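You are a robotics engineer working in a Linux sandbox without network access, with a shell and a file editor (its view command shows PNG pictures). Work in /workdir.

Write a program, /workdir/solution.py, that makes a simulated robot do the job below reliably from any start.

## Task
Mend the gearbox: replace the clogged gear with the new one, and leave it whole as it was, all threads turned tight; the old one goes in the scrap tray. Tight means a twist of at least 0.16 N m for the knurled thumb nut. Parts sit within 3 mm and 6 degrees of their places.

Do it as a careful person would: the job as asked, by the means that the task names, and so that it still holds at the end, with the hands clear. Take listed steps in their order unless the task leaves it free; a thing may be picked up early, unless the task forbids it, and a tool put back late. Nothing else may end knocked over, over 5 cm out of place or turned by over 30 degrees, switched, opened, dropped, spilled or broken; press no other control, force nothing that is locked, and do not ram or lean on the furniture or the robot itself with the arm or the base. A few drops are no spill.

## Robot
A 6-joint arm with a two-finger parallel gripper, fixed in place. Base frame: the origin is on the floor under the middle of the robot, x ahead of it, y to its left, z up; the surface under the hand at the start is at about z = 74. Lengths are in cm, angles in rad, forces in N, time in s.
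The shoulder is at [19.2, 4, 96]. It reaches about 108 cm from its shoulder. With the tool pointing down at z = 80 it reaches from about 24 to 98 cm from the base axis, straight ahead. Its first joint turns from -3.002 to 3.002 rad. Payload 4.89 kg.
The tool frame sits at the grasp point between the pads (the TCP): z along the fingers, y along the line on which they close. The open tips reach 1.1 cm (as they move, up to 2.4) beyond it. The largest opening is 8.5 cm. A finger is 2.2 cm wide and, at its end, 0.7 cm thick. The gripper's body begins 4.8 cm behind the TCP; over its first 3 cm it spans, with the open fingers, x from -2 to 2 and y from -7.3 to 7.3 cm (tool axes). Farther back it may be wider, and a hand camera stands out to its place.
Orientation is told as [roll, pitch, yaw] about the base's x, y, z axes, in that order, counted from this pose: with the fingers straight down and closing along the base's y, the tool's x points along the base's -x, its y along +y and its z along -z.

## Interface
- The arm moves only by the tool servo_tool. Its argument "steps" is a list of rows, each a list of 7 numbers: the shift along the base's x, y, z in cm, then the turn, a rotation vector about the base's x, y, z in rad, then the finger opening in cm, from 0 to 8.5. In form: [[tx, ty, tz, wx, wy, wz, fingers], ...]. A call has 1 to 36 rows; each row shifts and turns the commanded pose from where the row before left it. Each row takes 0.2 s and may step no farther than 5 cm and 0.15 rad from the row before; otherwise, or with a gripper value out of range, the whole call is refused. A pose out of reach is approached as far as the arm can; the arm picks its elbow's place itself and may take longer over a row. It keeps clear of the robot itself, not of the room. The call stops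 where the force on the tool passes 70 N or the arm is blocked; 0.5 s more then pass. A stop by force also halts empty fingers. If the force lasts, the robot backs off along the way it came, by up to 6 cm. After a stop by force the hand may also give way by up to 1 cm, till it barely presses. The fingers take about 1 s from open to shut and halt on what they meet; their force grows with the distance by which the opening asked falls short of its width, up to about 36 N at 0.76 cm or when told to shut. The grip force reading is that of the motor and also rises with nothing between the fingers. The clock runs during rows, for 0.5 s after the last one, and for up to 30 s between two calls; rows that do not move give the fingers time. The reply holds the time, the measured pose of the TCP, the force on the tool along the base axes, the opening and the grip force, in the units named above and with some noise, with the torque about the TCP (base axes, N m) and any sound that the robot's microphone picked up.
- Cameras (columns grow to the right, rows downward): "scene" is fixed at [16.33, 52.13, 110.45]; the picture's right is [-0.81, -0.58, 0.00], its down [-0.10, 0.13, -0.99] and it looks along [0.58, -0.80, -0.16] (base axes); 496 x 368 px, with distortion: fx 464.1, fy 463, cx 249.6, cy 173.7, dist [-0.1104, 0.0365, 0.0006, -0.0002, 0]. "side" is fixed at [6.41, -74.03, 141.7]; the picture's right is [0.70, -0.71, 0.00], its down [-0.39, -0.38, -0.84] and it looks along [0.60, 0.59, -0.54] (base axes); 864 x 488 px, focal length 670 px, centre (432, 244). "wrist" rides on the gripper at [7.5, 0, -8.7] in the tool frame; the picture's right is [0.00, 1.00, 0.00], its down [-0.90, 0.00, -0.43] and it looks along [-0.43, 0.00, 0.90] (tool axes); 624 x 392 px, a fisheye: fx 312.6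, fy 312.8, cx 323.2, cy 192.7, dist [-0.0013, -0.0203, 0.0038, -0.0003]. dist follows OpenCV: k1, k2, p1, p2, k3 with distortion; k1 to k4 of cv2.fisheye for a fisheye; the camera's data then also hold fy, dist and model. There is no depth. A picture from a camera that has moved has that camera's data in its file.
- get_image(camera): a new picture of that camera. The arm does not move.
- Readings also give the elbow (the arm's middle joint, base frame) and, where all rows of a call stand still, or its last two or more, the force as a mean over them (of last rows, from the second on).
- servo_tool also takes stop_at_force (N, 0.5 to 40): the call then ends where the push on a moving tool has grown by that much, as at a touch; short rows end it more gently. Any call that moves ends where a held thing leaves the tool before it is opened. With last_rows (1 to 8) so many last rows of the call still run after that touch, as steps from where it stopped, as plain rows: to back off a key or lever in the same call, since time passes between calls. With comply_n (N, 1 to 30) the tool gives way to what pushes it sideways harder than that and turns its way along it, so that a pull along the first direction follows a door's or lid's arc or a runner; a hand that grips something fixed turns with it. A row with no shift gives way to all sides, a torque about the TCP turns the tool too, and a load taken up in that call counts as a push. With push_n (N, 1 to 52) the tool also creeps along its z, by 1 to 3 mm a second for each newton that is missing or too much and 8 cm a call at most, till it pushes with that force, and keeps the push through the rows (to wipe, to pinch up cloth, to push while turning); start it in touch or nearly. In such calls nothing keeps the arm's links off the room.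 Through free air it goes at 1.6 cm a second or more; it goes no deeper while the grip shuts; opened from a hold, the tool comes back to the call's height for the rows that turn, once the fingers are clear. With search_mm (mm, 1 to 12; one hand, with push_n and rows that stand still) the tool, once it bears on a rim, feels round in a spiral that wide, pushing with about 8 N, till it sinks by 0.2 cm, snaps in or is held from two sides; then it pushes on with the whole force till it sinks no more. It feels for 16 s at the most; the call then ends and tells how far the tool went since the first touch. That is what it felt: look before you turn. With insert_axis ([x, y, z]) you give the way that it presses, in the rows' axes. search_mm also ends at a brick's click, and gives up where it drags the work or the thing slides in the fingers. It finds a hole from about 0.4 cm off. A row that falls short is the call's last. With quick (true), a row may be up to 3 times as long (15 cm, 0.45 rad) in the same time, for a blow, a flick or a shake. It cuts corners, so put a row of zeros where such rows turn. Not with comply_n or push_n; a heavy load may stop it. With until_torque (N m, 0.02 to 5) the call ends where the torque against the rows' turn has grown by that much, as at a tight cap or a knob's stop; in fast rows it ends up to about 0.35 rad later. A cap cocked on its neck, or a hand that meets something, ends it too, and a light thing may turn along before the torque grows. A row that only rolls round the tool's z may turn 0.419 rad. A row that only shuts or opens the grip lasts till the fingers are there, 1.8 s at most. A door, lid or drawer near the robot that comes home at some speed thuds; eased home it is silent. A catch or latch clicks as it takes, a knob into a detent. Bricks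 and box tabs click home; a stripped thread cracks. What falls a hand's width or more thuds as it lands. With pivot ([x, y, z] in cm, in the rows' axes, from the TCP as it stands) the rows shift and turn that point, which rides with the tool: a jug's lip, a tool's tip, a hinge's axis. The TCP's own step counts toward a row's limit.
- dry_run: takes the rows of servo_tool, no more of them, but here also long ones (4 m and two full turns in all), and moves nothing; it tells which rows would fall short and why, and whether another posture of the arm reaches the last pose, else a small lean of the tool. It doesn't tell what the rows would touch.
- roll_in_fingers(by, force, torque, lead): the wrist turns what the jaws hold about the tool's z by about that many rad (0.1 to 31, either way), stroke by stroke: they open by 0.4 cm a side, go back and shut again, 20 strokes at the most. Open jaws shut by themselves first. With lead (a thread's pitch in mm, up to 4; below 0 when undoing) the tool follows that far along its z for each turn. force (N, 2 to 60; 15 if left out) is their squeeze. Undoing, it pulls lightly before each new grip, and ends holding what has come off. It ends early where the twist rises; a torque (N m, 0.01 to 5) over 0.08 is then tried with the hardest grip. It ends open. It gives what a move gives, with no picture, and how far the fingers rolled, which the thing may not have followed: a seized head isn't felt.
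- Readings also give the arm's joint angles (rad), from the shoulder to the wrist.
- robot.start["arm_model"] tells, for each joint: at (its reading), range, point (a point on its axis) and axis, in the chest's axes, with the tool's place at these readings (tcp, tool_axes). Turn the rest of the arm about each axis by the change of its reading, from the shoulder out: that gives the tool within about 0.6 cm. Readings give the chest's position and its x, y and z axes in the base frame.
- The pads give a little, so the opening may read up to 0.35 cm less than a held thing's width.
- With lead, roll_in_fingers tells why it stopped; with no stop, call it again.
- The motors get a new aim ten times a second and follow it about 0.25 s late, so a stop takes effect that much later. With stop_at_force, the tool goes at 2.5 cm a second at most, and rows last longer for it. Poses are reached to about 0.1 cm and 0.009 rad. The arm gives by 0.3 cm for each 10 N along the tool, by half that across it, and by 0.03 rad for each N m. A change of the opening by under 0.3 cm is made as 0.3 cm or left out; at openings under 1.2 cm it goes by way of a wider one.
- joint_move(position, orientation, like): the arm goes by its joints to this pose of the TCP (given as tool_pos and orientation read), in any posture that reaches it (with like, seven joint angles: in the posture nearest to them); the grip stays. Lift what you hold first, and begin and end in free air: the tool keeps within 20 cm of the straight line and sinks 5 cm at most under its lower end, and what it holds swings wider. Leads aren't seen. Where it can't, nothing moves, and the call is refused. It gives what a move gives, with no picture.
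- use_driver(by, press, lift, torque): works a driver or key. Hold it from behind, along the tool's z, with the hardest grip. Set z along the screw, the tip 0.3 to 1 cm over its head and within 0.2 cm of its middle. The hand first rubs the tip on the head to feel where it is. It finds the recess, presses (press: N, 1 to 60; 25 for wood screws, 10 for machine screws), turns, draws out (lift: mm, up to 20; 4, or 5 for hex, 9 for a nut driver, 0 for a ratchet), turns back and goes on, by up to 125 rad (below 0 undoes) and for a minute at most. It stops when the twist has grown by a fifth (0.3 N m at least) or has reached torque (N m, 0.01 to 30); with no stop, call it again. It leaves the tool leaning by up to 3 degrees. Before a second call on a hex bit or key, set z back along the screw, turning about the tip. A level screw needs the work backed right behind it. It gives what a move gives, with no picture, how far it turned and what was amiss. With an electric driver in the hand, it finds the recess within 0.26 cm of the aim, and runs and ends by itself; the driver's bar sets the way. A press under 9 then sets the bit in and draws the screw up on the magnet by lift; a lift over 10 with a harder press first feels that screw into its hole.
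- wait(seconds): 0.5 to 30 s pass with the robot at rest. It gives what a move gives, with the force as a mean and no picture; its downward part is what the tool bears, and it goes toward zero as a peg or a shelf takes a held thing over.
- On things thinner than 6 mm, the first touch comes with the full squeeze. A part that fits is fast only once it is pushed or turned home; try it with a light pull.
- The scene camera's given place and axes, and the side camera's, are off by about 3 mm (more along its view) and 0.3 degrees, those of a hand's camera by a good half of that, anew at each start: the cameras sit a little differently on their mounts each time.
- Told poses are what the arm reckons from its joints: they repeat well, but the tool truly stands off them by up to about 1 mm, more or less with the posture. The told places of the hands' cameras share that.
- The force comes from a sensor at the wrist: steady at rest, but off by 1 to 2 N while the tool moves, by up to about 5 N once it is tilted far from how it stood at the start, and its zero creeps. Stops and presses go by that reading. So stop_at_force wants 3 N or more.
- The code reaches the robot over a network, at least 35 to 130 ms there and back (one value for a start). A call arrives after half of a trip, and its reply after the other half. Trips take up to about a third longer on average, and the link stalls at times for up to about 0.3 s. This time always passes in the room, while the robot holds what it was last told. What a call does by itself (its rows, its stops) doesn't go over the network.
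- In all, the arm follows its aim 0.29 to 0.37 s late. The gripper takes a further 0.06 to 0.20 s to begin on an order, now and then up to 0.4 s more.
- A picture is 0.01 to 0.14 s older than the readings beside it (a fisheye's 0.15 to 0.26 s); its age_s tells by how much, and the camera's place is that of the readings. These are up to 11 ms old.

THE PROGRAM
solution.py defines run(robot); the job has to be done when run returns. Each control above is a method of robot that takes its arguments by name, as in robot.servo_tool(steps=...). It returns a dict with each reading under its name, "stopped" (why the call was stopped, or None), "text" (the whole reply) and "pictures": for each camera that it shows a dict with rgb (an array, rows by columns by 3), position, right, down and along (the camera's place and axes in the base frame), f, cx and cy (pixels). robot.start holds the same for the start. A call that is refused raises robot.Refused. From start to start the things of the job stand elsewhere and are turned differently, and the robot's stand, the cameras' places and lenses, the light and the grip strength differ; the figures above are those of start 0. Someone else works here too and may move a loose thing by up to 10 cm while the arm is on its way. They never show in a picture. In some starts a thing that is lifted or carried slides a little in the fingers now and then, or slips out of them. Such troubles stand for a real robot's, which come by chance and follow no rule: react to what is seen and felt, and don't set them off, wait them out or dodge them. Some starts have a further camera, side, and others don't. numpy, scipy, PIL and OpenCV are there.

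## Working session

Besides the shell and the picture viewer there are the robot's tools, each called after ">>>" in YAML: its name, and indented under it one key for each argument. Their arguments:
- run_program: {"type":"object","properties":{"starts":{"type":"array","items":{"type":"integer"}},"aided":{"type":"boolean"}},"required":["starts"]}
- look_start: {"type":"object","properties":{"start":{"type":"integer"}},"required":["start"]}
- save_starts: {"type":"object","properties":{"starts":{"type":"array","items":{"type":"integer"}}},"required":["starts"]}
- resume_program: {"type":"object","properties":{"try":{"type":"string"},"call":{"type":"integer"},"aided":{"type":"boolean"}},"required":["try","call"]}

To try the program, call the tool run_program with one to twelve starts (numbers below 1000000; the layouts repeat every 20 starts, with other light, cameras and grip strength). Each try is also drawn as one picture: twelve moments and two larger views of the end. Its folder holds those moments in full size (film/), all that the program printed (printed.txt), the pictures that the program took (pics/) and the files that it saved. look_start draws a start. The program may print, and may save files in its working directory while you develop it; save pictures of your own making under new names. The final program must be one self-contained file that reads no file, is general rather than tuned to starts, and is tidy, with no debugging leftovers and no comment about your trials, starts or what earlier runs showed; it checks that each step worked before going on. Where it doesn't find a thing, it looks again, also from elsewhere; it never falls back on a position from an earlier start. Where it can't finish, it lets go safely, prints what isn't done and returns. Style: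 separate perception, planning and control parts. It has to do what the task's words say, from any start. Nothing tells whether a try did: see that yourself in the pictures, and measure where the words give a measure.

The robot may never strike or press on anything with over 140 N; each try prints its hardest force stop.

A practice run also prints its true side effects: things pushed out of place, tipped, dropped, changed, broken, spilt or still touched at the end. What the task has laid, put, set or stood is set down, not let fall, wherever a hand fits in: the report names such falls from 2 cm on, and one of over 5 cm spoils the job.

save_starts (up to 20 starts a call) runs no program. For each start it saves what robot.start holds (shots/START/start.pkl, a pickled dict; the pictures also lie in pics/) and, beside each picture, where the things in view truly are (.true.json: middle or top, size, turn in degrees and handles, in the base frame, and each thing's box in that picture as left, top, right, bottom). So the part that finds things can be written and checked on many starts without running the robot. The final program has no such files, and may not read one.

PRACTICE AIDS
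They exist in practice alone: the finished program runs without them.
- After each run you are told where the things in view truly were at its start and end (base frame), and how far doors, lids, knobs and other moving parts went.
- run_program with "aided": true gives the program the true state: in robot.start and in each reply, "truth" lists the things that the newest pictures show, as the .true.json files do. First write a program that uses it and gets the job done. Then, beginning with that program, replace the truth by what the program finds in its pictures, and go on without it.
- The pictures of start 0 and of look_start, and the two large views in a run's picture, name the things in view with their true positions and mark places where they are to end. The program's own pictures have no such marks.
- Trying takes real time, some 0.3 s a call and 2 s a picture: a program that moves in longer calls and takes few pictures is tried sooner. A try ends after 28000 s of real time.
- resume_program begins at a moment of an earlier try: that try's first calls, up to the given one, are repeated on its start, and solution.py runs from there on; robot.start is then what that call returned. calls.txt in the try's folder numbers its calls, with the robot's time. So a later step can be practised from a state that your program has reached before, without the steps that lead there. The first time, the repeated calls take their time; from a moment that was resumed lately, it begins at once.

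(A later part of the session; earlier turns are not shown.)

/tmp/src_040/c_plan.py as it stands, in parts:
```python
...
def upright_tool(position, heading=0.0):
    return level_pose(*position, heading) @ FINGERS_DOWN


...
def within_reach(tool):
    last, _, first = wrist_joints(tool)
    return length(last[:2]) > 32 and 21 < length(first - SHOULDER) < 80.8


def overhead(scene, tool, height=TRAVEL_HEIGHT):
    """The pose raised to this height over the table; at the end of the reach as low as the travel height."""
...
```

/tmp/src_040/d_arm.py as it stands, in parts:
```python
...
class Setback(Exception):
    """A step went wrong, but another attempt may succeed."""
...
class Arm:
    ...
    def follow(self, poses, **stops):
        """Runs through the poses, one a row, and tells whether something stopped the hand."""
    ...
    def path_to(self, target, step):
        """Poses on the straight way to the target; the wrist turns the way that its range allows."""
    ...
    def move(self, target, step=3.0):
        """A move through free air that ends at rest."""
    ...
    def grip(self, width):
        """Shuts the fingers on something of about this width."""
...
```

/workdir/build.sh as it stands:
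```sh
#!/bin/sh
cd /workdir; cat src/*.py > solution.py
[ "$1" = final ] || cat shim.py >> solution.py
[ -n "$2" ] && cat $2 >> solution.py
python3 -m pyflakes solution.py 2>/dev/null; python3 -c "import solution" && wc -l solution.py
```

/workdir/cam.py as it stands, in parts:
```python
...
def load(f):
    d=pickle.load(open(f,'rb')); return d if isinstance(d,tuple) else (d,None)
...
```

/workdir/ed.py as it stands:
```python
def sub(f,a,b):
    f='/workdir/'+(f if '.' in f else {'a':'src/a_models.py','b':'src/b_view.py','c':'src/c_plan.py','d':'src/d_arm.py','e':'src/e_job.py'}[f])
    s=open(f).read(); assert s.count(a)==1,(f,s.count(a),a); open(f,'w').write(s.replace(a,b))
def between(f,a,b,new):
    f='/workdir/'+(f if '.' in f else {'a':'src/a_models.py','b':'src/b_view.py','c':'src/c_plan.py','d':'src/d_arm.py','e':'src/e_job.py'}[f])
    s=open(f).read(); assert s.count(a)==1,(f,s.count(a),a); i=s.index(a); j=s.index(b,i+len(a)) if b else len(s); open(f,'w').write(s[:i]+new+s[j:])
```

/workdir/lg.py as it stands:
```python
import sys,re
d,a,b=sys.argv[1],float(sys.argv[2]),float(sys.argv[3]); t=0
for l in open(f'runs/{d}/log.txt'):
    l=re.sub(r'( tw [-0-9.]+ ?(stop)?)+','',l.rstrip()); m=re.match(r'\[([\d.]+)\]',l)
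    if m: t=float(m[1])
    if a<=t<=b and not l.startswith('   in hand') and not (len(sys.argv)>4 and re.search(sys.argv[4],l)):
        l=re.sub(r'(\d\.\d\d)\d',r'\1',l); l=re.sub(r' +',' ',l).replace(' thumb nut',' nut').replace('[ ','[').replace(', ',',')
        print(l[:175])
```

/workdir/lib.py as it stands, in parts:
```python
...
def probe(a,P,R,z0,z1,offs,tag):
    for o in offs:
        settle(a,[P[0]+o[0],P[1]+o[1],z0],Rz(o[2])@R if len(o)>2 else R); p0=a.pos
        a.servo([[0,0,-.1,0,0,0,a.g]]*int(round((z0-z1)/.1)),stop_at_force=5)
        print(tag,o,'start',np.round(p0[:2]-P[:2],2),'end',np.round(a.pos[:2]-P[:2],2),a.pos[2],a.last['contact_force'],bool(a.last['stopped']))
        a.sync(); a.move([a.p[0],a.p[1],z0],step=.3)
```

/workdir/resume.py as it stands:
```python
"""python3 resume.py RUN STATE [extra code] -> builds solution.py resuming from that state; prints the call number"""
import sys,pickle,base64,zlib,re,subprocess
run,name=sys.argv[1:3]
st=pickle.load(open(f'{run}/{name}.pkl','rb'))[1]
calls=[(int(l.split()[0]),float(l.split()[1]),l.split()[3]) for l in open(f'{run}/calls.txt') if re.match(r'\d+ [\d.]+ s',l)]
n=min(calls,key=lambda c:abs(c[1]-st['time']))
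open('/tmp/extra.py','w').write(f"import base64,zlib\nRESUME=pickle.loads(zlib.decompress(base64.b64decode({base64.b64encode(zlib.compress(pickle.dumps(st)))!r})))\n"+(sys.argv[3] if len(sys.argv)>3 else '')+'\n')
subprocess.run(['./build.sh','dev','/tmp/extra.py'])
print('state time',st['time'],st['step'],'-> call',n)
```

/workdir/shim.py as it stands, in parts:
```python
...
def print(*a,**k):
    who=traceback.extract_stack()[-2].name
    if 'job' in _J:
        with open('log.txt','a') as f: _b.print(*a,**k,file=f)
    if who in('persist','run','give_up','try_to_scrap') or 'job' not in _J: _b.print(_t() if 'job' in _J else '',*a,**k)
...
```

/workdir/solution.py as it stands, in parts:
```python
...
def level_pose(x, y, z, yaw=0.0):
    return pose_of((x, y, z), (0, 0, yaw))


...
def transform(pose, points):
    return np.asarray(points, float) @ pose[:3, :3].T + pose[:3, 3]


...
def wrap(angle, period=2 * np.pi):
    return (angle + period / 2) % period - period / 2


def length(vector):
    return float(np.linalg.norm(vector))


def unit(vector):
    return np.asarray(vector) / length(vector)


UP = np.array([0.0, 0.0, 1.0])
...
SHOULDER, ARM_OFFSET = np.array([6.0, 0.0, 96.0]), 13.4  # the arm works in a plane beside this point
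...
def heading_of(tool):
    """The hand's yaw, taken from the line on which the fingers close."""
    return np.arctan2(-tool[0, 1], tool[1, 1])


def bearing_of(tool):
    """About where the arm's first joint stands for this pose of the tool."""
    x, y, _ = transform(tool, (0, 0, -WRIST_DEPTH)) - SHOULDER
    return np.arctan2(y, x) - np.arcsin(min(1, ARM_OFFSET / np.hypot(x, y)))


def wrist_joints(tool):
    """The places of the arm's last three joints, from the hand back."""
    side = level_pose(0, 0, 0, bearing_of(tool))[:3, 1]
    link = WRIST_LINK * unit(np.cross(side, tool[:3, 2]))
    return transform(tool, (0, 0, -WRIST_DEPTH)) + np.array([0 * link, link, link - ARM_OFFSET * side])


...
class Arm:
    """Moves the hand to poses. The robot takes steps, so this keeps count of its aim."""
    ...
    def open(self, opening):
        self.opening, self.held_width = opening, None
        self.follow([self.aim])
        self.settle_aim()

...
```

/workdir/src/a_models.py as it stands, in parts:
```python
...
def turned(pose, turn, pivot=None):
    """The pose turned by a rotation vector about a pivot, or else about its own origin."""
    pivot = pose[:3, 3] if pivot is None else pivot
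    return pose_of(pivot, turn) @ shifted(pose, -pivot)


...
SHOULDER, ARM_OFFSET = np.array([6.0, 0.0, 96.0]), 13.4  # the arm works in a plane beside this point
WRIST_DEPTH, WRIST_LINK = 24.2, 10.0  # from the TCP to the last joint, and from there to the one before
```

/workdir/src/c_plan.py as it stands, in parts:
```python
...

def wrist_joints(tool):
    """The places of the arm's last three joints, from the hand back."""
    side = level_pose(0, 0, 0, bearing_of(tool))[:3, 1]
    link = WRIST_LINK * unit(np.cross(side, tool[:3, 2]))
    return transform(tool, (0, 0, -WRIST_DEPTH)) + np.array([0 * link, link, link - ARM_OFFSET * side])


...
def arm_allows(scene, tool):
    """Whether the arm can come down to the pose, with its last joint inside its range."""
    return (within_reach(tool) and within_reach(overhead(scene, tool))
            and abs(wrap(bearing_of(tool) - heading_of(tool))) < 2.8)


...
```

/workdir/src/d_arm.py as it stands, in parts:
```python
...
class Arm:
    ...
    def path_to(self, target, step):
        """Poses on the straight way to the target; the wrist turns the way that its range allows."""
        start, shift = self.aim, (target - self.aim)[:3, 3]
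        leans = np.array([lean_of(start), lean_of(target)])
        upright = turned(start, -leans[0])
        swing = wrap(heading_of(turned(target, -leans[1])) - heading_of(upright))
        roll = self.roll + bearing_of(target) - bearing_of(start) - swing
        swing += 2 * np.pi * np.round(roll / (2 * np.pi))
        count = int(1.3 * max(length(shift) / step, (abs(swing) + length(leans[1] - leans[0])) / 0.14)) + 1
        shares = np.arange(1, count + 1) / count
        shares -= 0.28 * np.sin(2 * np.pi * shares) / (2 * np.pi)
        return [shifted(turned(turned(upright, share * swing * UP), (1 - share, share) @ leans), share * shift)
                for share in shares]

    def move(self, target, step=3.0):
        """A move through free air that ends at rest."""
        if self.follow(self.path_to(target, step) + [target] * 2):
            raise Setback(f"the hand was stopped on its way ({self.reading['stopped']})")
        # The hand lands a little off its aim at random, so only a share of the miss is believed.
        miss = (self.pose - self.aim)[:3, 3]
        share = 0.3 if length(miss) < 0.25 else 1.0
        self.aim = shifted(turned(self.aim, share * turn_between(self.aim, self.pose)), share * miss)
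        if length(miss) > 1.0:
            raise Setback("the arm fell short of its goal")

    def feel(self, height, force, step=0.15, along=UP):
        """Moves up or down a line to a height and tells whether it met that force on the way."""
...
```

```bash
cd /workdir && cat > /tmp/an.py <<'EOF'
import pickle,collections,re,numpy as np
from solution import *
np.set_printoptions(suppress=True,precision=2,linewidth=170)
out=pickle.load(open('runs/050_start0/probe.pkl','rb'))
rows=[]
for tool,n,t in out:
    side=level_pose(0,0,0,bearing_of(tool))[:3,1]; fwd=level_pose(0,0,0,bearing_of(tool))[:3,0]
    link=np.cross(side,tool[:3,2]); roll=np.arctan2(-link@tool[:3,1],link@tool[:3,0])
    J=wrist_joints(tool); cam=transform(tool,(7.5,0,-10))
    # elbow
    s=SHOULDER.copy(); w=J[2]; d=length(w-s); L1,L2=42.5,39.2
    u=unit(w-s); v=unit(UP-u*(u@UP)); a=(L1*L1-L2*L2+d*d)/(2*d); e=s+a*u+np.sqrt(max(L1*L1-a*a,0))*v
    seg=np.linspace(w,e,50)
    dist=lambda p:np.linalg.norm(seg-p,axis=1).min()
    kind=0 if 'every row' in t else 1 if 'joint 6' in t else 2
    rows.append((kind,tool[:3,2]@side,tool[:3,2]@fwd,roll,wrap(bearing_of(tool)-heading_of(tool)),length(cam-J[2]),dist(cam),dist(transform(tool,(0,0,-6))),length(tool[:2,3]),tool[2,3]))
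rows=np.array(rows)
print('joint 6'); print(rows[rows[:,0]==1])
print('body'); print(rows[rows[:,0]==2])
ok=rows[rows[:,0]==0]
print('ok, least camera gap'); print(ok[np.argsort(ok[:,6])][:14])
print('ok, largest roll'); print(ok[np.argsort(-abs(ok[:,3]))][:6])
for tool,n,t in out:
    side=level_pose(0,0,0,bearing_of(tool))[:3,1]
    if 'body' in t and tool[:3,2]@side>0: print(tool[:3,3],n,t)
EOF
python3 /tmp/an.py | cut -c1-330
```

```text
joint 6
[[ 1.    0.51 -0.8  -3.12 -2.63 29.64 29.64 29.32 44.58 92.  ]
 [ 1.    0.63 -0.73  2.8  -2.58 31.19 31.19 30.33 45.26 76.  ]
 [ 1.    0.81  0.45 -2.85  2.5  30.94 29.19 31.54 63.68 76.  ]
 [ 1.   -0.91 -0.24 -3.09  2.27 18.34 18.34 12.9  54.84 92.  ]
 [ 1.   -0.67 -0.7  -2.92  2.5  19.87 19.87 15.77 65.07 96.  ]
 [ 1.   -0.71  0.65  2.62 -2.59 21.61 19.9  16.02 68.63 76.  ]
 [ 1.    0.7  -0.66  2.64 -2.59 31.7  31.7  30.86 63.57 92.  ]
 [ 1.   -0.89  0.24  2.86 -2.69 19.18 17.68 13.11 46.19 76.  ]
 [ 1.   -0.96 -0.11 -2.91  2.64 17.45 17.45 11.91 51.77 92.  ]
 [ 1.    0.66  0.7  -2.75  2.57 29.52 28.2  30.49 68.06 92.  ]
 [ 1.   -0.68  0.64  2.7  -2.69 21.85 21.8  16.71 58.98 96.  ]
 [ 1.    0.84 -0.36  2.83 -2.61 32.14 32.14 31.94 68.96 96.  ]
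 [ 1.   -0.54 -0.71 -2.93  2.76 21.09 21.09 18.53 60.73 96.  ]
 [ 1.    0.53 -0.77  3.13 -2.63 29.88 29.88 29.15 66.45 92.  ]]
body
[[ 2.   -0.97 -0.04 -1.43 -1.53  9.88  9.88 11.8  48.1  92.  ]
 [ 2.   -0.88  0.   -1.79 -1.68 11.94 11.94 13.45 66.19 76.  ]
 [ 2.   -0.89 -0.17 -1.95 -1.8  13.02 13.02 13.35 70.43 76.  ]
 [ 2.    0.73  0.42  3.06  2.49 31.25 30.25 31.11 58.   76.  ]
 [ 2.   -0.87 -0.03 -1.78 -1.67 11.84 11.84 13.57 46.26 92.  ]
 [ 2.   -0.86 -0.33 -1.95 -1.93 13.07 13.07 13.8  64.6  96.  ]
 [ 2.   -0.96  0.15 -2.33 -1.78 15.28 14.67 12.03 49.64 96.  ]
 [ 2.   -0.92 -0.18 -1.6  -1.58 10.61 10.61 12.81 74.33 96.  ]
 [ 2.   -0.88  0.05 -2.02 -1.79 13.48 13.48 13.56 75.83 92.  ]
 [ 2.    0.63  0.62 -2.02 -2.36 26.43 25.39 29.9  58.99 76.  ]]
ok, least camera gap
[[ 0.   -0.91  0.3  -0.47  0.6   4.51  4.51 12.99 89.37 76.  ]
 [ 0.   -0.94  0.17 -0.74 -0.78  4.79  4.79 12.42 82.18 76.  ]
 [ 0.   -0.9  -0.36 -0.67 -1.22  4.79  4.79 13.11 81.97 76.  ]
 [ 0.   -0.9   0.27 -0.76 -0.37  5.06  5.06 13.04 57.35 96.  ]
 [ 0.   -0.87 -0.12 -0.48 -0.97  5.3   5.3  13.7  63.67 92.  ]
 [ 0.   -0.86 -0.23 -0.45 -1.    5.6   5.6  13.9  52.36 96.  ]
 [ 0.   -0.84 -0.24 -0.72 -1.13  5.78  5.78 14.22 64.19 96.  ]
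 [ 0.   -0.92 -0.2  -0.94 -1.33  5.91  5.91 12.79 46.38 76.  ]
 [ 0.   -0.84 -0.23 -0.47 -0.98  5.93  5.93 14.21 63.58 76.  ]
 [ 0.   -0.81 -0.48 -0.7  -1.09  6.28  6.24 14.66 78.66 92.  ]
 [ 0.   -0.83  0.48 -0.93  0.06  6.47  6.47 14.31 78.69 96.  ]
 [ 0.   -0.78  0.55 -0.61  0.49  6.82  6.78 14.85 61.36 76.  ]
 [ 0.   -0.83 -0.45 -0.22 -0.97  7.06  7.01 14.29 67.69 92.  ]
 [ 0.   -0.85 -0.42 -1.11 -1.3   7.27  7.27 14.02 60.39 76.  ]]
ok, largest roll
[[ 0.    0.51  0.81  3.09  2.61 29.87 25.48 28.33 65.83 76.  ]
 [ 0.    0.86  0.29  2.99  2.25 32.09 32.09 32.13 57.37 96.  ]
 [ 0.   -0.94 -0.07  2.97  2.3  18.36 18.36 12.26 67.53 76.  ]
 [ 0.    0.76 -0.38 -2.97 -2.4  30.85 30.85 31.34 69.43 92.  ]
 [ 0.   -0.88 -0.31  2.96  2.15 19.14 19.14 13.43 49.88 96.  ]
 [ 0.   -0.44 -0.5   2.96  2.72 23.42 23.42 19.85 75.76 76.  ]]
[ 45.31 -36.21  76.  ] 36 would fall short: row 32, 33, 34, 35, 36 (row 32: the arm would meet the robot's body; short by 0.5 cm and 0.07 rad; no clear posture reaches the last pose from here; it does with the tool turned by [-0.052, 0.192, -0.175] rad about the base axes)
[ 47.41 -35.11  76.  ] 21 would fall short: row 17, 18, 19, 20, 21 (row 17: the arm would meet the robot's body; short by 0.6 cm and 0.035 rad; no clear posture reaches the last pose from here; it does with the tool turned by [0.122, 0.227, 0.0] rad about the base axes)
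```

```bash
cd /workdir && cp -r src /tmp/src_050 && cat > /tmp/e1.py <<'EOF'
from ed import *
sub('c','''def wrist_joints(tool):
    """The places of the arm's last three joints, from the hand back."""
    side = level_pose(0, 0, 0, bearing_of(tool))[:3, 1]
    link = WRIST_LINK * unit(np.cross(side, tool[:3, 2]))
    return transform(tool, (0, 0, -WRIST_DEPTH)) + np.array([0 * link, link, link - ARM_OFFSET * side])
''','''def wrist_axes(tool):
    """The axes of the arm's fourth and fifth joint for this pose of the tool."""
    side = level_pose(0, 0, 0, bearing_of(tool))[:3, 1]
    return side, unit(np.cross(side, tool[:3, 2]))


def roll_of(tool):
    """About where the arm's last joint stands for this pose of the tool."""
    x, y, _ = wrist_axes(tool)[1] @ tool[:3, :3]
    return np.arctan2(-y, x)


def wrist_joints(tool):
    """The places of the arm's last three joints, from the hand back."""
    side, link = wrist_axes(tool)
    return transform(tool, (0, 0, -WRIST_DEPTH)) + np.cumsum([0 * UP, WRIST_LINK * link, -ARM_OFFSET * side], 0)
''')
sub('c','''    """Whether the arm can come down to the pose, with its last joint inside its range."""
    return (within_reach(tool) and within_reach(overhead(scene, tool))
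            and abs(wrap(bearing_of(tool) - heading_of(tool))) < 2.8)
''','''    """Whether the arm can come down to the pose without folding its wrist or rolling it too far."""
    return (within_reach(tool) and within_reach(overhead(scene, tool))
            and wrist_axes(tool)[0] @ tool[:3, 2] > -0.7 and abs(roll_of(tool)) < 2.8)
''')
sub('d','''        swing += 2 * np.pi * np.round(roll / (2 * np.pi))
''','''        swing += 2 * np.pi * np.round((roll - roll_of(target)) / (2 * np.pi))
''')
sub('d','''        """A move through free air that ends at rest."""
        if self.follow(''','''        """A move through free air that ends at rest; if it falls short, the hand goes back."""
        start = self.aim
        if self.follow(''')
sub('d','''        if length(miss) > 1.0:
            raise Setback(''','''        if length(miss) > 1.0:
            self.aim = self.pose
            self.follow(self.path_to(start, step))
            raise Setback(''')
EOF
python3 /tmp/e1.py && grep -n "bearing_of" src/*.py && python3 resume.py runs/041_start123 s10 "MAX_STEPS=2"
```

```text
src/c_plan.py:88:def bearing_of(tool):
src/c_plan.py:96:    side = level_pose(0, 0, 0, bearing_of(tool))[:3, 1]
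src/d_arm.py:86:        roll = self.roll + bearing_of(target) - bearing_of(start) - swing
src/e_job.py:363:        sideways = bearing_of(upright_tool(scene.frame[:3, 3])) + np.array([2, -2, 1, -1, 3, -3, 0]) * np.pi / 4
2057 solution.py
state time 617.0 take off the large gear -> call (280, 617.0, 'servo_tool')
```

```bash
cd /workdir && python3 - <<'EOF'
import pickle,glob,numpy as np
from solution import *
for f in sorted(glob.glob('shots/*/start.pkl'))[:24]:
    s=pickle.load(open(f,'rb'))
    class R: start=s
    a=Arm(R); print(f,round(a.roll,3),round(roll_of(a.pose),3),end=' | ')
EOF
```

```text
 shots/0/start.pkl -1.274 -1.274 |  shots/1/start.pkl -1.421 -1.42 |  shots/10/start.pkl 0.274 0.272 |  shots/11/start.pkl -0.028 -0.028 |  shots/12/start.pkl -0.262 -0.263 |  shots/13/start.pkl 0.017 0.018 |  shots/14/start.pkl -0.091 -0.091 |  shots/15/start.pkl 0.093 0.093 |  shots/16/start.pkl -0.271 -0.27 |  shots/17/start.pkl -0.953 -0.952 |  shots/18/start.pkl 0.307 0.308 |  shots/19/start.pkl -1.087 -1.087 |  shots/2/start.pkl -0.81 -0.81 |  shots/3/start.pkl -1.405 -1.406 |  shots/4/start.pkl -1.262 -1.262 |  shots/5/start.pkl -0.913 -0.912 |  shots/6/start.pkl 0.286 0.285 |  shots/7/start.pkl -0.01 -0.011 |  shots/8/start.pkl 0.403 0.403 |  shots/9/start.pkl -0.255 -0.254 | 
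```

>>> resume_program:
  try: "041_start123"
  call: 280
  aided: true

```text
start 123: the program ran to its end; ended at 805 s after 79 calls; force stops 0; side effects: none; picture: runs/051_start123/film.png
truly, at the start (base frame, cm): new gear middle [62.0, -40.8, 74.7], turned -75.0 degrees; filament guide middle [53.0, -20.7, 80.7], turned -90.0 degrees; large reduction gear middle [53.0, -20.0, 82.4], turned -90.0 degrees; gear cover middle [53.0, -20.0, 82.6], turned -90.0 degrees; bracket fan middle [53.0, -20.0, 84.4], turned -90.0 degrees; knurled thumb nut middle [48.8, -20.0, 85.2], turned -90.0 degrees; knurled thumb nut middle [57.2, -20.0, 85.2], turned -90.0 degrees; scrap tray top [59.0, -50.0, 74.4], turned -90.0 degrees
truly, at the end (base frame, cm): new gear middle [62.0, -40.8, 74.7], turned -75.0 degrees; filament guide middle [37.2, -53.1, 74.9], turned -90.0 degrees; large reduction gear middle [45.5, -43.5, 74.9], turned 166.0 degrees; gear cover middle [43.5, -32.2, 75.1], turned -64.0 degrees; bracket fan middle [50.0, 5.0, 74.7], turned -90.0 degrees; knurled thumb nut middle [41.0, -29.0, 75.2], turned -81.0 degrees; knurled thumb nut middle [47.6, -6.0, 75.2], turned -93.0 degrees; clogged gear middle [53.0, -20.0, 80.5], turned -90.0 degrees; scrap tray top [59.0, -50.0, 74.4], turned -90.0 degrees; scrap tray middle [59.0, -50.0, 75.5], turned -90.0 degrees
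[805.4] The gearbox is mended.
```

```bash
cd /workdir && python3 lg.py 051_start123 610 900 | cut -c1-200 | tail -40
```

```text
[617.0] == s01 take off the large gear
 p1 leads large gear: [[53.3,-33.4,74.9],[70.0,-29.3,74.9],[73.1,9.0,74.9]] [([53.0,-33.5,74.9],-117.0,180)]
 p4 anyhow 3 views at [53.06 -33.45 74.88]: [53.03 -33.51 74.88] yaw 2.91 tilt 3.14 e 0.96 c 0.91 cpu 3
[643.1] located large gear [53.03 -33.51 74.88] yaw 2.91 tilt 3.14 [([53.0,-33.5,74.9],-117.0,180)]
 p5 confirm: d [0.07 0.01 -0. ] w [0. 0. 0.] e 0.89 c 0.92
[655.0] located large gear [53.10 -33.49 74.88] yaw 2.91 tilt 3.14 [([53.0,-33.5,74.9],-117.0,180)]
[674.6] grip 5.08 36.7 miss [0.02 0.02 0.00]
[675.9] free grasp large gear w 5.05 lean 0.79 heading 3.08 -> tilt 1.23 lean 1.13
[696.0] touch(3.5) at [42.25,18.09,77.35] left 2.14 [-0.9,2.6,-2.0]
 p6 leads large gear: [[42.1,17.9,74.9],[48.9,5.2,76.2],[67.1,-30.3,74.9]] [([42.2,18.0,74.9],161.0,0)]
 p9 anyhow 3 views at [41.91 17.92 74.88]: [42.17 17.95 74.88] yaw -0.47 tilt 0.00 e 0.93 c 0.93 cpu 3
[730.8] located large gear [42.17 17.95 74.88] yaw -0.46 tilt 0.00 [([42.2,18.0,74.9],161.0,0)]
[746.5] grip 1.75 37.5 miss [0.05 -0.00 -0.01]
[762.8] touch(3.5) at [45.59,-43.48,77.35] left 1.99 [1.5,1.0,0.1]
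 p10 confirm: d [0.02 -0.02 -0. ] w [-0. 0. 0.] e 0.90 c 0.93
[765.5] located large gear [45.54 -43.48 74.88] yaw -0.39 tilt 0.00 [([45.5,-43.5,74.9],166.0,0)]
[765.5] == s02 take off the filament guide
[778.6] grip 2.81 37.2 miss [-0.01 0.04 0.16]
 p11 on_seat clogged gear: d [0. 0. 0.] w [0. 0. 0.] e 0.00 c 0.47 []
[795.0] touch(3.5) at [39.56,-52.33,77.19] left 2.18 [1.0,0.6,0.3]
 p12 confirm: d [0.03 0.01 -0. ] w [0. 0. -0.00] e 0.96 c 0.99
[802.2] located filament guide [37.03 -53.07 74.87] yaw 0.00 tilt 0.00 [([37.2,-53.1,74.9],-90.0,0)]
The gearbox is mended.
```

```bash
cd /workdir && ./build.sh final && cp solution.py /tmp/final_b.py && tail -12 solution.py && grep -nE "pickle|open\(.*['\"]|truth|INJECT" solution.py; awk 'length>120' solution.py | wc -l
```

```text
1964 solution.py
        except (Setback, Failure, self.arm.robot.Refused) as trouble:
            print(f"The hand couldn't be cleared: {trouble}.")
        print(f"Stopped: {reason}. Not done: {', '.join(title for title, _, _ in self.steps)}.")


def run(robot):
    job = Job(robot)
    try:
        job.do()
        print("The gearbox is mended.")
    except (Setback, Failure, robot.Refused) as reason:
        job.give_up(reason)
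0
```

>>> run_program:
  starts: [304,305,306,307,308,309,310,311,312,313,314,315]

```text
start 304: the program ran to its end; ended at 834 s after 400 calls; force stops 0; side effects: none; picture: runs/052_start304/film.png
truly, at the start (base frame, cm): new gear middle [65.8, -13.9, 74.7], turned 37.0 degrees; filament guide middle [68.0, -25.7, 80.7], turned -90.0 degrees; large reduction gear middle [68.0, -25.0, 82.4], turned -90.0 degrees; gear cover middle [68.0, -25.0, 82.6], turned -90.0 degrees; bracket fan middle [68.0, -25.0, 84.4], turned -90.0 degrees; knurled thumb nut middle [63.8, -25.0, 85.2], turned -90.0 degrees; knurled thumb nut middle [72.2, -25.0, 85.2], turned -90.0 degrees; scrap tray top [74.0, -55.0, 74.4], turned -90.0 degrees
truly, at the end (base frame, cm): new gear middle [68.0, -24.9, 80.5], turned 156.0 degrees; filament guide middle [68.0, -25.7, 80.7], turned -90.0 degrees; large reduction gear middle [68.0, -24.9, 82.4], turned -90.0 degrees; gear cover middle [68.0, -25.0, 82.6], turned -90.0 degrees; bracket fan middle [68.0, -24.9, 84.4], turned -90.0 degrees; knurled thumb nut middle [63.8, -24.9, 85.2], turned 1.0 degrees; knurled thumb nut middle [72.2, -24.9, 85.2], turned 4.0 degrees; clogged gear middle [74.0, -54.9, 75.1], turned -150.0 degrees; scrap tray top [74.0, -55.0, 74.4], turned -90.0 degrees; scrap tray middle [74.0, -55.0, 75.5], turned -90.0 degrees
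The gearbox is mended.

start 305: the program ran to its end; ended at 799 s after 404 calls; force stops 0; side effects: none; picture: runs/052_start305/film.png
truly, at the start (base frame, cm): new gear middle [61.5, -27.3, 74.7], turned 172.0 degrees; filament guide middle [63.0, -15.7, 80.7], turned -90.0 degrees; large reduction gear middle [63.0, -15.0, 82.4], turned -90.0 degrees; gear cover middle [63.0, -15.0, 82.6], turned -90.0 degrees; bracket fan middle [63.0, -15.0, 84.4], turned -90.0 degrees; knurled thumb nut middle [58.8, -15.0, 85.2], turned -90.0 degrees; knurled thumb nut middle [67.2, -15.0, 85.2], turned -90.0 degrees; scrap tray top [69.0, -45.0, 74.4], turned -90.0 degrees
truly, at the end (base frame, cm): new gear middle [63.0, -15.0, 80.5], turned -126.0 degrees; filament guide middle [63.1, -15.7, 80.7], turned -90.0 degrees; large reduction gear middle [63.0, -15.0, 82.4], turned -90.0 degrees; gear cover middle [63.1, -15.0, 82.6], turned -90.0 degrees; bracket fan middle [63.0, -15.0, 84.4], turned -90.0 degrees; knurled thumb nut middle [58.8, -15.0, 85.2], turned 8.0 degrees; knurled thumb nut middle [67.2, -15.0, 85.2], turned -1.0 degrees; clogged gear middle [69.0, -45.0, 75.1], turned -149.0 degrees; scrap tray top [69.0, -45.0, 74.4], turned -90.0 degrees; scrap tray middle [69.0, -45.0, 75.5], turned -90.0 degrees; leaflet middle [87.2, -22.2, 87.3], turned -94.0 degrees
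The gearbox is mended.

start 306: the program ran to its end; ended at 840 s after 405 calls; force stops 0; side effects: none; picture: runs/052_start306/film.png
truly, at the start (base frame, cm): new gear middle [55.5, -0.1, 74.7], turned 24.0 degrees; filament guide middle [58.0, -10.7, 80.7], turned -90.0 degrees; large reduction gear middle [58.0, -10.0, 82.4], turned -90.0 degrees; gear cover middle [58.0, -10.0, 82.6], turned -90.0 degrees; bracket fan middle [58.0, -10.0, 84.4], turned -90.0 degrees; knurled thumb nut middle [53.8, -10.0, 85.2], turned -90.0 degrees; knurled thumb nut middle [62.2, -10.0, 85.2], turned -90.0 degrees; clogged gear middle [58.0, -10.0, 80.5], turned -90.0 degrees; scrap tray top [64.0, -40.0, 74.4], turned -90.0 degrees; scrap tray middle [64.0, -40.0, 75.5], turned -90.0 degrees; leaflet middle [91.7, -6.5, 87.3], turned -94.0 degrees
truly, at the end (base frame, cm): new gear middle [58.0, -10.0, 80.5], turned 153.0 degrees; filament guide middle [58.0, -10.8, 80.7], turned -90.0 degrees; large reduction gear middle [58.0, -9.9, 82.4], turned -90.0 degrees; gear cover middle [58.0, -10.0, 82.6], turned -90.0 degrees; bracket fan middle [58.0, -9.9, 84.4], turned -90.0 degrees; knurled thumb nut middle [53.8, -10.0, 85.2], turned -2.0 degrees; knurled thumb nut middle [62.2, -10.0, 85.2], turned 1.0 degrees; clogged gear middle [64.0, -40.0, 75.1], turned -150.0 degrees; scrap tray top [64.0, -40.0, 74.4], turned -90.0 degrees; scrap tray middle [64.0, -40.0, 75.5], turned -90.0 degrees
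take off the filament guide: the clogged gear came up with it
The gearbox is mended.

start 307: the program ran to its end; ended at 831 s after 401 calls; force stops 0; side effects: none; picture: runs/052_start307/film.png
truly, at the start (base frame, cm): new gear middle [69.7, -16.3, 74.7], turned 134.0 degrees; filament guide middle [73.0, -5.7, 80.7], turned -90.0 degrees; large reduction gear middle [73.0, -5.0, 82.4], turned -90.0 degrees; gear cover middle [73.0, -5.0, 82.6], turned -90.0 degrees; bracket fan middle [73.0, -5.0, 84.4], turned -90.0 degrees; knurled thumb nut middle [68.8, -5.0, 85.2], turned -90.0 degrees; knurled thumb nut middle [77.2, -5.0, 85.2], turned -90.0 degrees; scrap tray top [79.0, -35.0, 74.4], turned -90.0 degrees
truly, at the end (base frame, cm): new gear middle [73.0, -4.9, 80.5], turned -164.0 degrees; filament guide middle [73.0, -5.7, 80.7], turned -90.0 degrees; large reduction gear middle [73.0, -5.0, 82.4], turned -90.0 degrees; gear cover middle [73.0, -5.0, 82.6], turned -90.0 degrees; bracket fan middle [73.0, -5.0, 84.4], turned -90.0 degrees; knurled thumb nut middle [68.8, -5.0, 85.2], turned -2.0 degrees; knurled thumb nut middle [77.2, -5.0, 85.2], turned -1.0 degrees; clogged gear middle [79.0, -35.0, 75.1], turned -150.0 degrees; scrap tray top [79.0, -35.0, 74.4], turned -90.0 degrees; scrap tray middle [79.0, -35.0, 75.5], turned -90.0 degrees; leaflet middle [104.5, -6.5, 87.3], turned -74.0 degrees
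The gearbox is mended.

start 308: the program ran to its end; ended at 792 s after 399 calls; force stops 0; side effects: none; picture: runs/052_start308/film.png
truly, at the start (base frame, cm): new gear middle [56.9, 8.2, 74.7], turned 126.0 degrees; filament guide middle [63.0, -5.7, 80.7], turned -90.0 degrees; large reduction gear middle [63.0, -5.0, 82.4], turned -90.0 degrees; gear cover middle [63.0, -5.0, 82.6], turned -90.0 degrees; bracket fan middle [63.0, -5.0, 84.4], turned -90.0 degrees; knurled thumb nut middle [58.8, -5.0, 85.2], turned -90.0 degrees; knurled thumb nut middle [67.2, -5.0, 85.2], turned -90.0 degrees; scrap tray top [69.0, -35.0, 74.4], turned -90.0 degrees
truly, at the end (base frame, cm): new gear middle [63.0, -5.0, 80.5], turned -173.0 degrees; filament guide middle [63.1, -5.7, 80.7], turned -90.0 degrees; large reduction gear middle [63.0, -5.0, 82.4], turned -90.0 degrees; gear cover middle [63.0, -5.1, 82.6], turned -90.0 degrees; bracket fan middle [63.0, -5.0, 84.4], turned -90.0 degrees; knurled thumb nut middle [58.8, -5.0, 85.2], turned -2.0 degrees; knurled thumb nut middle [67.2, -5.0, 85.2], turned -5.0 degrees; clogged gear middle [69.1, -35.0, 75.1], turned -150.0 degrees; scrap tray top [69.0, -35.0, 74.4], turned -90.0 degrees; scrap tray middle [69.0, -35.0, 75.5], turned -90.0 degrees
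The gearbox is mended.

start 309: the program ran to its end; ended at 841 s after 410 calls; force stops 0; side effects: none; picture: runs/052_start309/film.png
truly, at the start (base frame, cm): new gear middle [45.0, -9.5, 74.7], turned 93.0 degrees; filament guide middle [63.0, -15.7, 80.7], turned -90.0 degrees; large reduction gear middle [63.0, -15.0, 82.4], turned -90.0 degrees; gear cover middle [63.0, -15.0, 82.6], turned -90.0 degrees; bracket fan middle [63.0, -15.0, 84.4], turned -90.0 degrees; knurled thumb nut middle [58.8, -15.0, 85.2], turned -90.0 degrees; knurled thumb nut middle [67.2, -15.0, 85.2], turned -90.0 degrees; clogged gear middle [63.0, -15.0, 80.5], turned -90.0 degrees; scrap tray top [69.0, -45.0, 74.4], turned -90.0 degrees
truly, at the end (base frame, cm): new gear middle [63.0, -15.0, 80.5], turned 155.0 degrees; filament guide middle [63.1, -15.8, 80.7], turned -90.0 degrees; large reduction gear middle [63.0, -15.0, 82.4], turned -90.0 degrees; gear cover middle [63.1, -15.0, 82.6], turned -90.0 degrees; bracket fan middle [63.0, -15.0, 84.4], turned -90.0 degrees; knurled thumb nut middle [58.8, -15.0, 85.2], turned -143.0 degrees; knurled thumb nut middle [67.2, -15.0, 85.2], turned -2.0 degrees; clogged gear middle [69.0, -45.0, 75.1], turned -150.0 degrees; scrap tray top [69.0, -45.0, 74.4], turned -90.0 degrees; scrap tray middle [69.0, -45.0, 75.5], turned -90.0 degrees; leaflet middle [95.9, -22.5, 87.3], turned -76.0 degrees
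take off the large gear: it slipped out of the fingers
The gearbox is mended.

start 310: the program ran to its end; ended at 798 s after 408 calls; force stops 0; side effects: none; picture: runs/052_start310/film.png
truly, at the start (base frame, cm): new gear middle [83.9, -23.7, 74.7], turned 71.0 degrees; filament guide middle [73.0, -15.7, 80.7], turned -90.0 degrees; large reduction gear middle [73.0, -15.0, 82.4], turned -90.0 degrees; gear cover middle [73.0, -15.0, 82.6], turned -90.0 degrees; bracket fan middle [73.0, -15.0, 84.4], turned -90.0 degrees; knurled thumb nut middle [68.8, -15.0, 85.2], turned -90.0 degrees; knurled thumb nut middle [77.2, -15.0, 85.2], turned -90.0 degrees; scrap tray top [79.0, -45.0, 74.4], turned -90.0 degrees
truly, at the end (base frame, cm): new gear middle [73.0, -15.0, 80.5], turned 122.0 degrees; filament guide middle [73.0, -15.7, 80.7], turned -90.0 degrees; large reduction gear middle [73.0, -15.0, 82.4], turned -90.0 degrees; gear cover middle [73.0, -15.0, 82.6], turned -90.0 degrees; bracket fan middle [73.0, -15.0, 84.4], turned -90.0 degrees; knurled thumb nut middle [68.8, -14.9, 85.2], turned -24.0 degrees; knurled thumb nut middle [77.2, -14.9, 85.2], turned -109.0 degrees; clogged gear middle [79.1, -45.0, 75.1], turned -150.0 degrees; scrap tray top [79.0, -45.0, 74.4], turned -90.0 degrees; scrap tray middle [79.0, -45.0, 75.5], turned -90.0 degrees; leaflet middle [103.9, -15.4, 87.3], turned -82.0 degrees
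The gearbox is mended.

start 311: the program ran to its end; ended at 848 s after 412 calls; force stops 0; side effects: none; picture: runs/052_start311/film.png
truly, at the start (base frame, cm): new gear middle [52.4, -34.8, 74.7], turned -173.0 degrees; filament guide middle [58.0, -20.7, 80.7], turned -90.0 degrees; large reduction gear middle [58.0, -20.0, 82.4], turned -90.0 degrees; gear cover middle [58.0, -20.0, 82.6], turned -90.0 degrees; bracket fan middle [58.0, -20.0, 84.4], turned -90.0 degrees; knurled thumb nut middle [53.8, -20.0, 85.2], turned -90.0 degrees; knurled thumb nut middle [62.2, -20.0, 85.2], turned -90.0 degrees; scrap tray top [64.0, -50.0, 74.4], turned -90.0 degrees
truly, at the end (base frame, cm): new gear middle [57.9, -20.0, 80.5], turned -111.0 degrees; filament guide middle [58.0, -20.8, 80.7], turned -90.0 degrees; large reduction gear middle [58.0, -20.0, 82.4], turned -88.0 degrees; gear cover middle [58.0, -20.0, 82.6], turned -90.0 degrees; bracket fan middle [57.9, -20.0, 84.4], turned -90.0 degrees; knurled thumb nut middle [53.8, -20.0, 85.2], turned 1.0 degrees; knurled thumb nut middle [62.2, -20.0, 85.2], turned -1.0 degrees; clogged gear middle [64.0, -50.0, 75.1], turned -150.0 degrees; scrap tray top [64.0, -50.0, 74.4], turned -90.0 degrees; scrap tray middle [64.0, -50.0, 75.5], turned -90.0 degrees; leaflet middle [87.8, -29.4, 87.3], turned -72.0 degrees
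The gearbox is mended.

start 312: the program ran to its end; ended at 890 s after 425 calls; force stops 0; side effects: none; picture: runs/052_start312/film.png
truly, at the start (base frame, cm): new gear middle [74.3, -33.8, 74.7], turned -27.0 degrees; filament guide middle [68.0, -25.7, 80.7], turned -90.0 degrees; large reduction gear middle [68.0, -25.0, 82.4], turned -90.0 degrees; gear cover middle [68.0, -25.0, 82.6], turned -90.0 degrees; bracket fan middle [68.0, -25.0, 84.4], turned -90.0 degrees; knurled thumb nut middle [63.8, -25.0, 85.2], turned -90.0 degrees; knurled thumb nut middle [72.2, -25.0, 85.2], turned -90.0 degrees; scrap tray top [74.0, -55.0, 74.4], turned -90.0 degrees
truly, at the end (base frame, cm): new gear middle [68.0, -25.0, 80.5], turned 69.0 degrees; filament guide middle [68.1, -25.7, 80.7], turned -89.0 degrees; large reduction gear middle [68.0, -25.0, 82.4], turned -90.0 degrees; gear cover middle [68.0, -25.0, 82.6], turned -90.0 degrees; bracket fan middle [67.9, -25.0, 84.4], turned -90.0 degrees; knurled thumb nut middle [63.8, -25.0, 85.2], turned -1.0 degrees; knurled thumb nut middle [72.2, -25.0, 85.2], turned -2.0 degrees; clogged gear middle [74.0, -55.0, 75.1], turned -150.0 degrees; scrap tray top [74.0, -55.0, 74.4], turned -90.0 degrees; scrap tray middle [74.0, -55.0, 75.5], turned -90.0 degrees
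fit the gear cover: it has shifted in the fingers
fit the gear cover: it slipped out of the fingers
The gearbox is mended.

start 313: the program ran to its end; ended at 860 s after 407 calls; force stops 0; side effects: none; picture: runs/052_start313/film.png
truly, at the start (base frame, cm): new gear middle [75.2, -14.2, 74.7], turned -58.0 degrees; filament guide middle [68.0, -5.7, 80.7], turned -90.0 degrees; large reduction gear middle [68.0, -5.0, 82.4], turned -90.0 degrees; gear cover middle [68.0, -5.0, 82.6], turned -90.0 degrees; bracket fan middle [68.0, -5.0, 84.4], turned -90.0 degrees; knurled thumb nut middle [63.8, -5.0, 85.2], turned -90.0 degrees; knurled thumb nut middle [72.2, -5.0, 85.2], turned -90.0 degrees; scrap tray top [74.0, -35.0, 74.4], turned -90.0 degrees
truly, at the end (base frame, cm): new gear middle [68.0, -5.0, 80.5], turned 15.0 degrees; filament guide middle [68.0, -5.7, 80.7], turned -90.0 degrees; large reduction gear middle [68.0, -4.9, 82.4], turned -90.0 degrees; gear cover middle [68.0, -5.0, 82.6], turned -90.0 degrees; bracket fan middle [68.0, -5.0, 84.4], turned -90.0 degrees; knurled thumb nut middle [63.8, -4.9, 85.2], turned -2.0 degrees; knurled thumb nut middle [72.2, -4.9, 85.2], turned 0.0 degrees; clogged gear middle [74.0, -34.9, 75.1], turned -150.0 degrees; scrap tray top [74.0, -35.0, 74.4], turned -90.0 degrees; scrap tray middle [74.0, -35.0, 75.5], turned -90.0 degrees
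take off the gear cover: it slipped out of the fingers
The gearbox is mended.

start 314: the program ran to its end; ended at 805 s after 408 calls; force stops 0; side effects: none; picture: runs/052_start314/film.png
truly, at the start (base frame, cm): new gear middle [74.0, -28.2, 74.7], turned 74.0 degrees; filament guide middle [68.0, -15.7, 80.7], turned -90.0 degrees; large reduction gear middle [68.0, -15.0, 82.4], turned -90.0 degrees; gear cover middle [68.0, -15.0, 82.6], turned -90.0 degrees; bracket fan middle [68.0, -15.0, 84.4], turned -90.0 degrees; knurled thumb nut middle [63.8, -15.0, 85.2], turned -90.0 degrees; knurled thumb nut middle [72.2, -15.0, 85.2], turned -90.0 degrees; scrap tray top [74.0, -45.0, 74.4], turned -90.0 degrees
truly, at the end (base frame, cm): new gear middle [68.0, -14.9, 80.5], turned 136.0 degrees; filament guide middle [68.0, -15.7, 80.7], turned -90.0 degrees; large reduction gear middle [68.0, -15.0, 82.4], turned -90.0 degrees; gear cover middle [68.0, -15.0, 82.6], turned -90.0 degrees; bracket fan middle [68.0, -14.9, 84.4], turned -90.0 degrees; knurled thumb nut middle [63.8, -14.9, 85.2], turned -112.0 degrees; knurled thumb nut middle [72.2, -14.9, 85.2], turned -2.0 degrees; clogged gear middle [74.0, -44.9, 75.1], turned -150.0 degrees; scrap tray top [74.0, -45.0, 74.4], turned -90.0 degrees; scrap tray middle [74.0, -45.0, 75.5], turned -90.0 degrees
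The gearbox is mended.

start 315: the program ran to its end; ended at 872 s after 416 calls; force stops 0; side effects: none; picture: runs/052_start315/film.png
truly, at the start (base frame, cm): new gear middle [53.5, -18.3, 74.7], turned 106.0 degrees; filament guide middle [63.0, -10.7, 80.7], turned -90.0 degrees; large reduction gear middle [63.0, -10.0, 82.4], turned -90.0 degrees; gear cover middle [63.0, -10.0, 82.6], turned -90.0 degrees; bracket fan middle [63.0, -10.0, 84.4], turned -90.0 degrees; knurled thumb nut middle [58.8, -10.0, 85.2], turned -90.0 degrees; knurled thumb nut middle [67.2, -10.0, 85.2], turned -90.0 degrees; clogged gear middle [63.0, -10.0, 80.5], turned -90.0 degrees; scrap tray top [69.0, -40.0, 74.4], turned -90.0 degrees
truly, at the end (base frame, cm): new gear middle [63.0, -10.0, 80.5], turned 167.0 degrees; filament guide middle [63.0, -10.7, 80.7], turned -90.0 degrees; large reduction gear middle [63.0, -10.0, 82.4], turned -90.0 degrees; gear cover middle [63.0, -10.0, 82.6], turned -90.0 degrees; bracket fan middle [63.1, -10.0, 84.4], turned -90.0 degrees; knurled thumb nut middle [58.8, -9.9, 85.2], turned -7.0 degrees; knurled thumb nut middle [67.2, -9.9, 85.2], turned -6.0 degrees; clogged gear middle [69.0, -40.0, 75.1], turned -150.0 degrees; scrap tray top [69.0, -40.0, 74.4], turned -90.0 degrees; scrap tray middle [69.0, -40.0, 75.5], turned -90.0 degrees
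The gearbox is mended.
```

View /workdir/runs/052_start312/film.png

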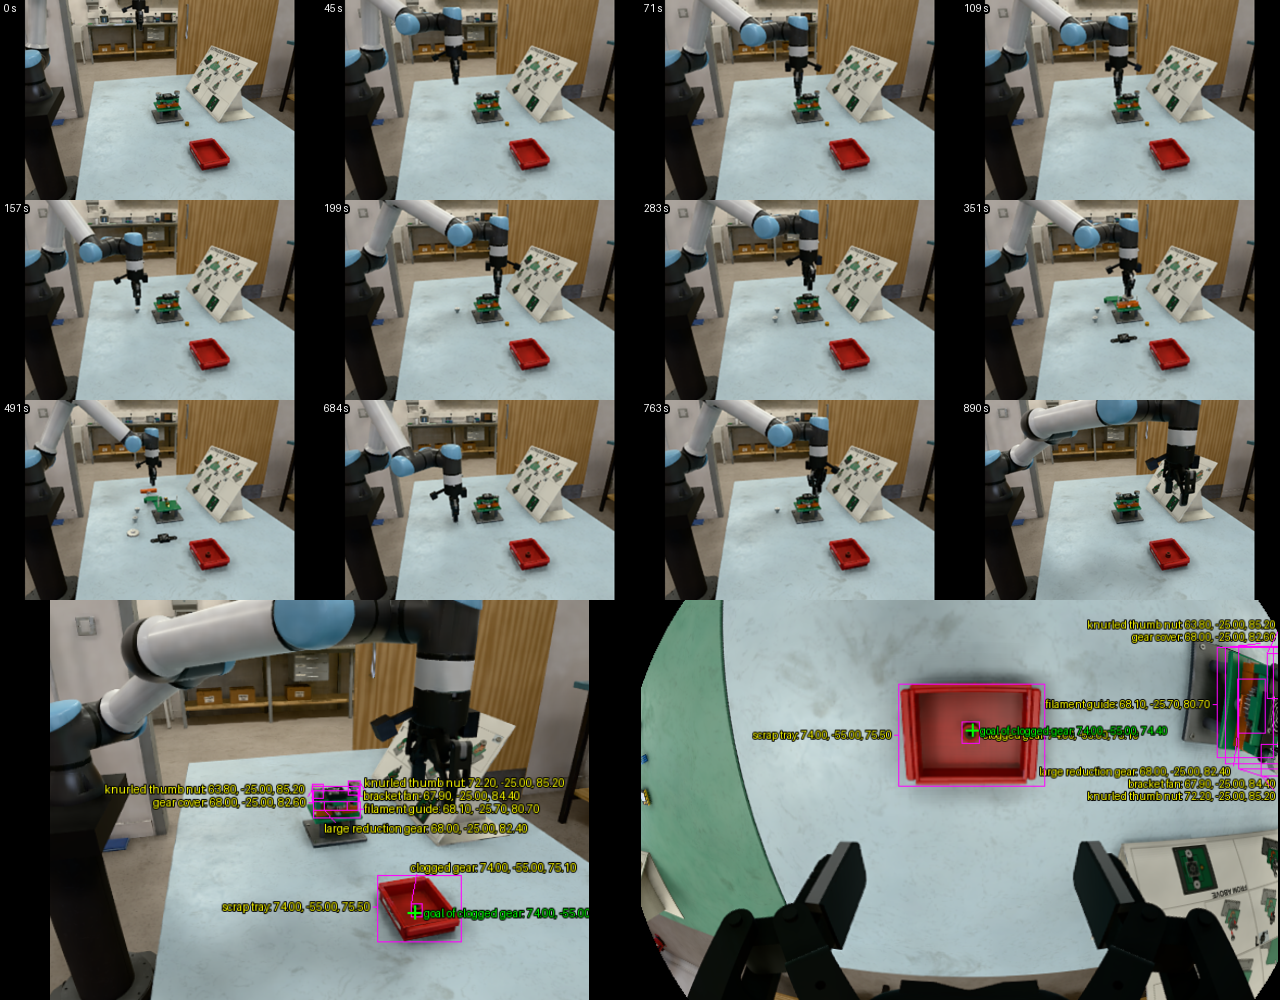

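View /workdir/runs/052_start309/film.png

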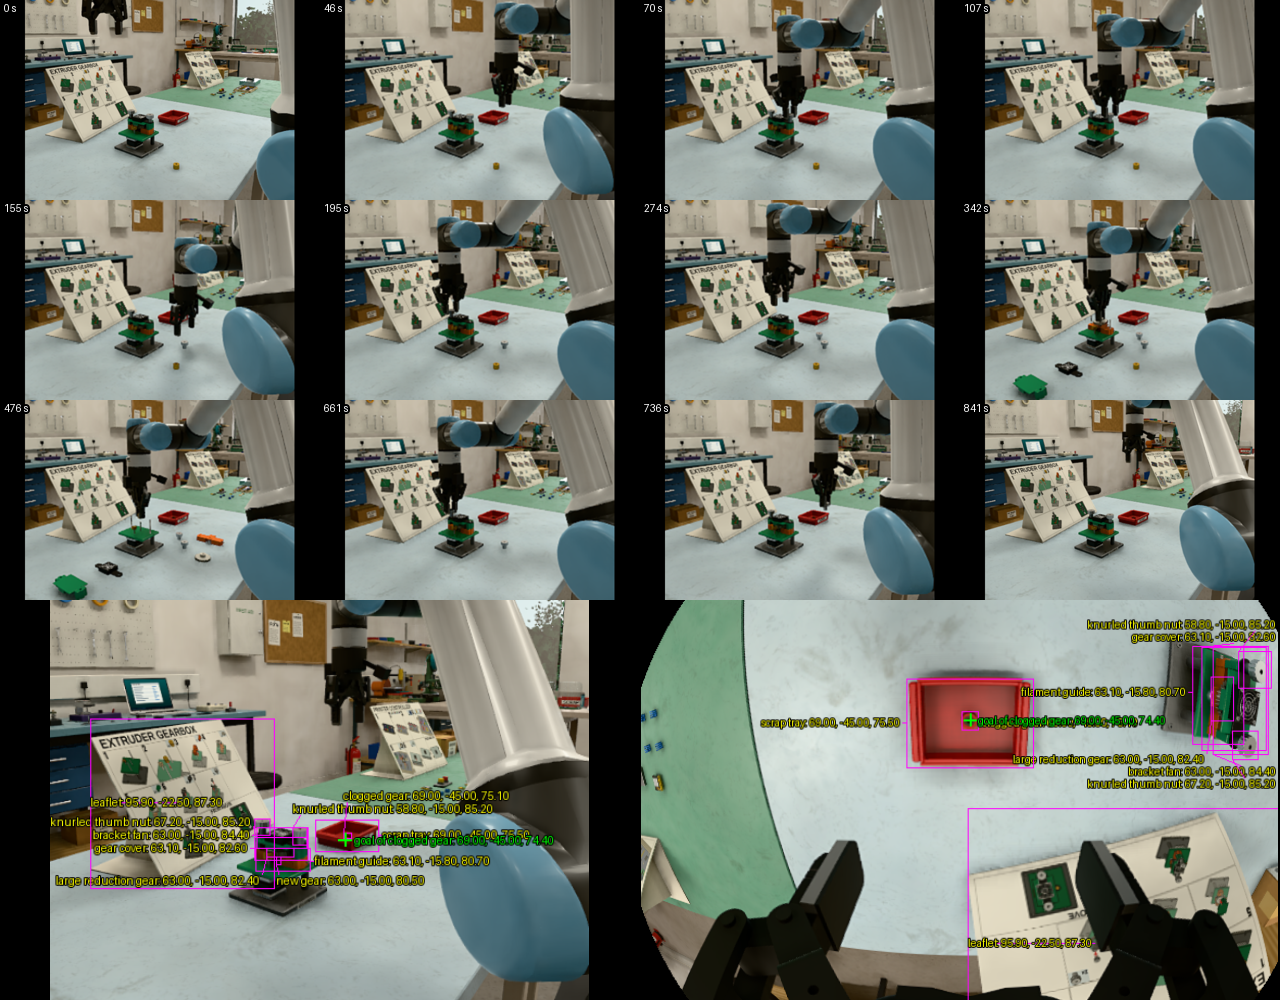

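```bash
cd /workdir; tail -3 runs/052_start309/calls.txt; cat runs/052_start309/printed.txt; ls runs/052_start309; cat tw.py
```

```text
408 837.0 s servo_tool
409 837.2 s get_image
410 840.6 s servo_tool
take off the large gear: it slipped out of the fingers
The gearbox is mended.
calls.txt
film
film.png
pics
printed.txt
solution.py
import sys,re,glob
for d in sorted(glob.glob(f'runs/{sys.argv[1]}')):
    L=[re.findall(r' tw ([-0-9.]+)',l) for l in open(d+'/log.txt') if ' tw ' in l]
    print(d[5:],[[float(x) for x in l[-4:]] for l in L if len(l)>1])
```

```bash
cd /workdir && cat src/a_models.py src/b_view.py src/c_plan.py src/d_arm.py > solution.py && cat >> solution.py <<'EOF'

def run(robot):
    arm = Arm(robot)
    def nuts():
        return [t for t in robot.get_image(camera="wrist").get("truth", []) if "nut" in t["name"]]
    G = {"x": None}
    found = nuts()
    tray = [t for t in robot.get_image(camera="wrist")["truth"] if "tray" in t["name"]][0]
    c = tray.get("centre", tray.get("top"))
    g = np.array([round(c[0] - 6), round(c[1] + 30)])
    for dx in (-4.2, 4.2):
        xy = g + (dx, 0)
        arm.opening = 3.45
        arm.move(upright_tool((*xy, 95)))
        arm.move(upright_tool((*xy, 74 + 10.0 + 3.75)), step=0.8)
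        arm.grip(2.35)
        log = []
        for k in range(14):
            arm.follow([turned(arm.aim, -0.012 * UP)] * 3)
            mine = min(nuts(), key=lambda t: length(np.array(t["centre"][:2]) - xy), default=None)
            log.append((round(arm.twist, 2), mine and mine["yaw"]))
        print(xy, log)
        arm.open(3.45)
        arm.move(upright_tool((*xy, 95)))
EOF
python3 -c "import solution"
```

```text
(no output)
```

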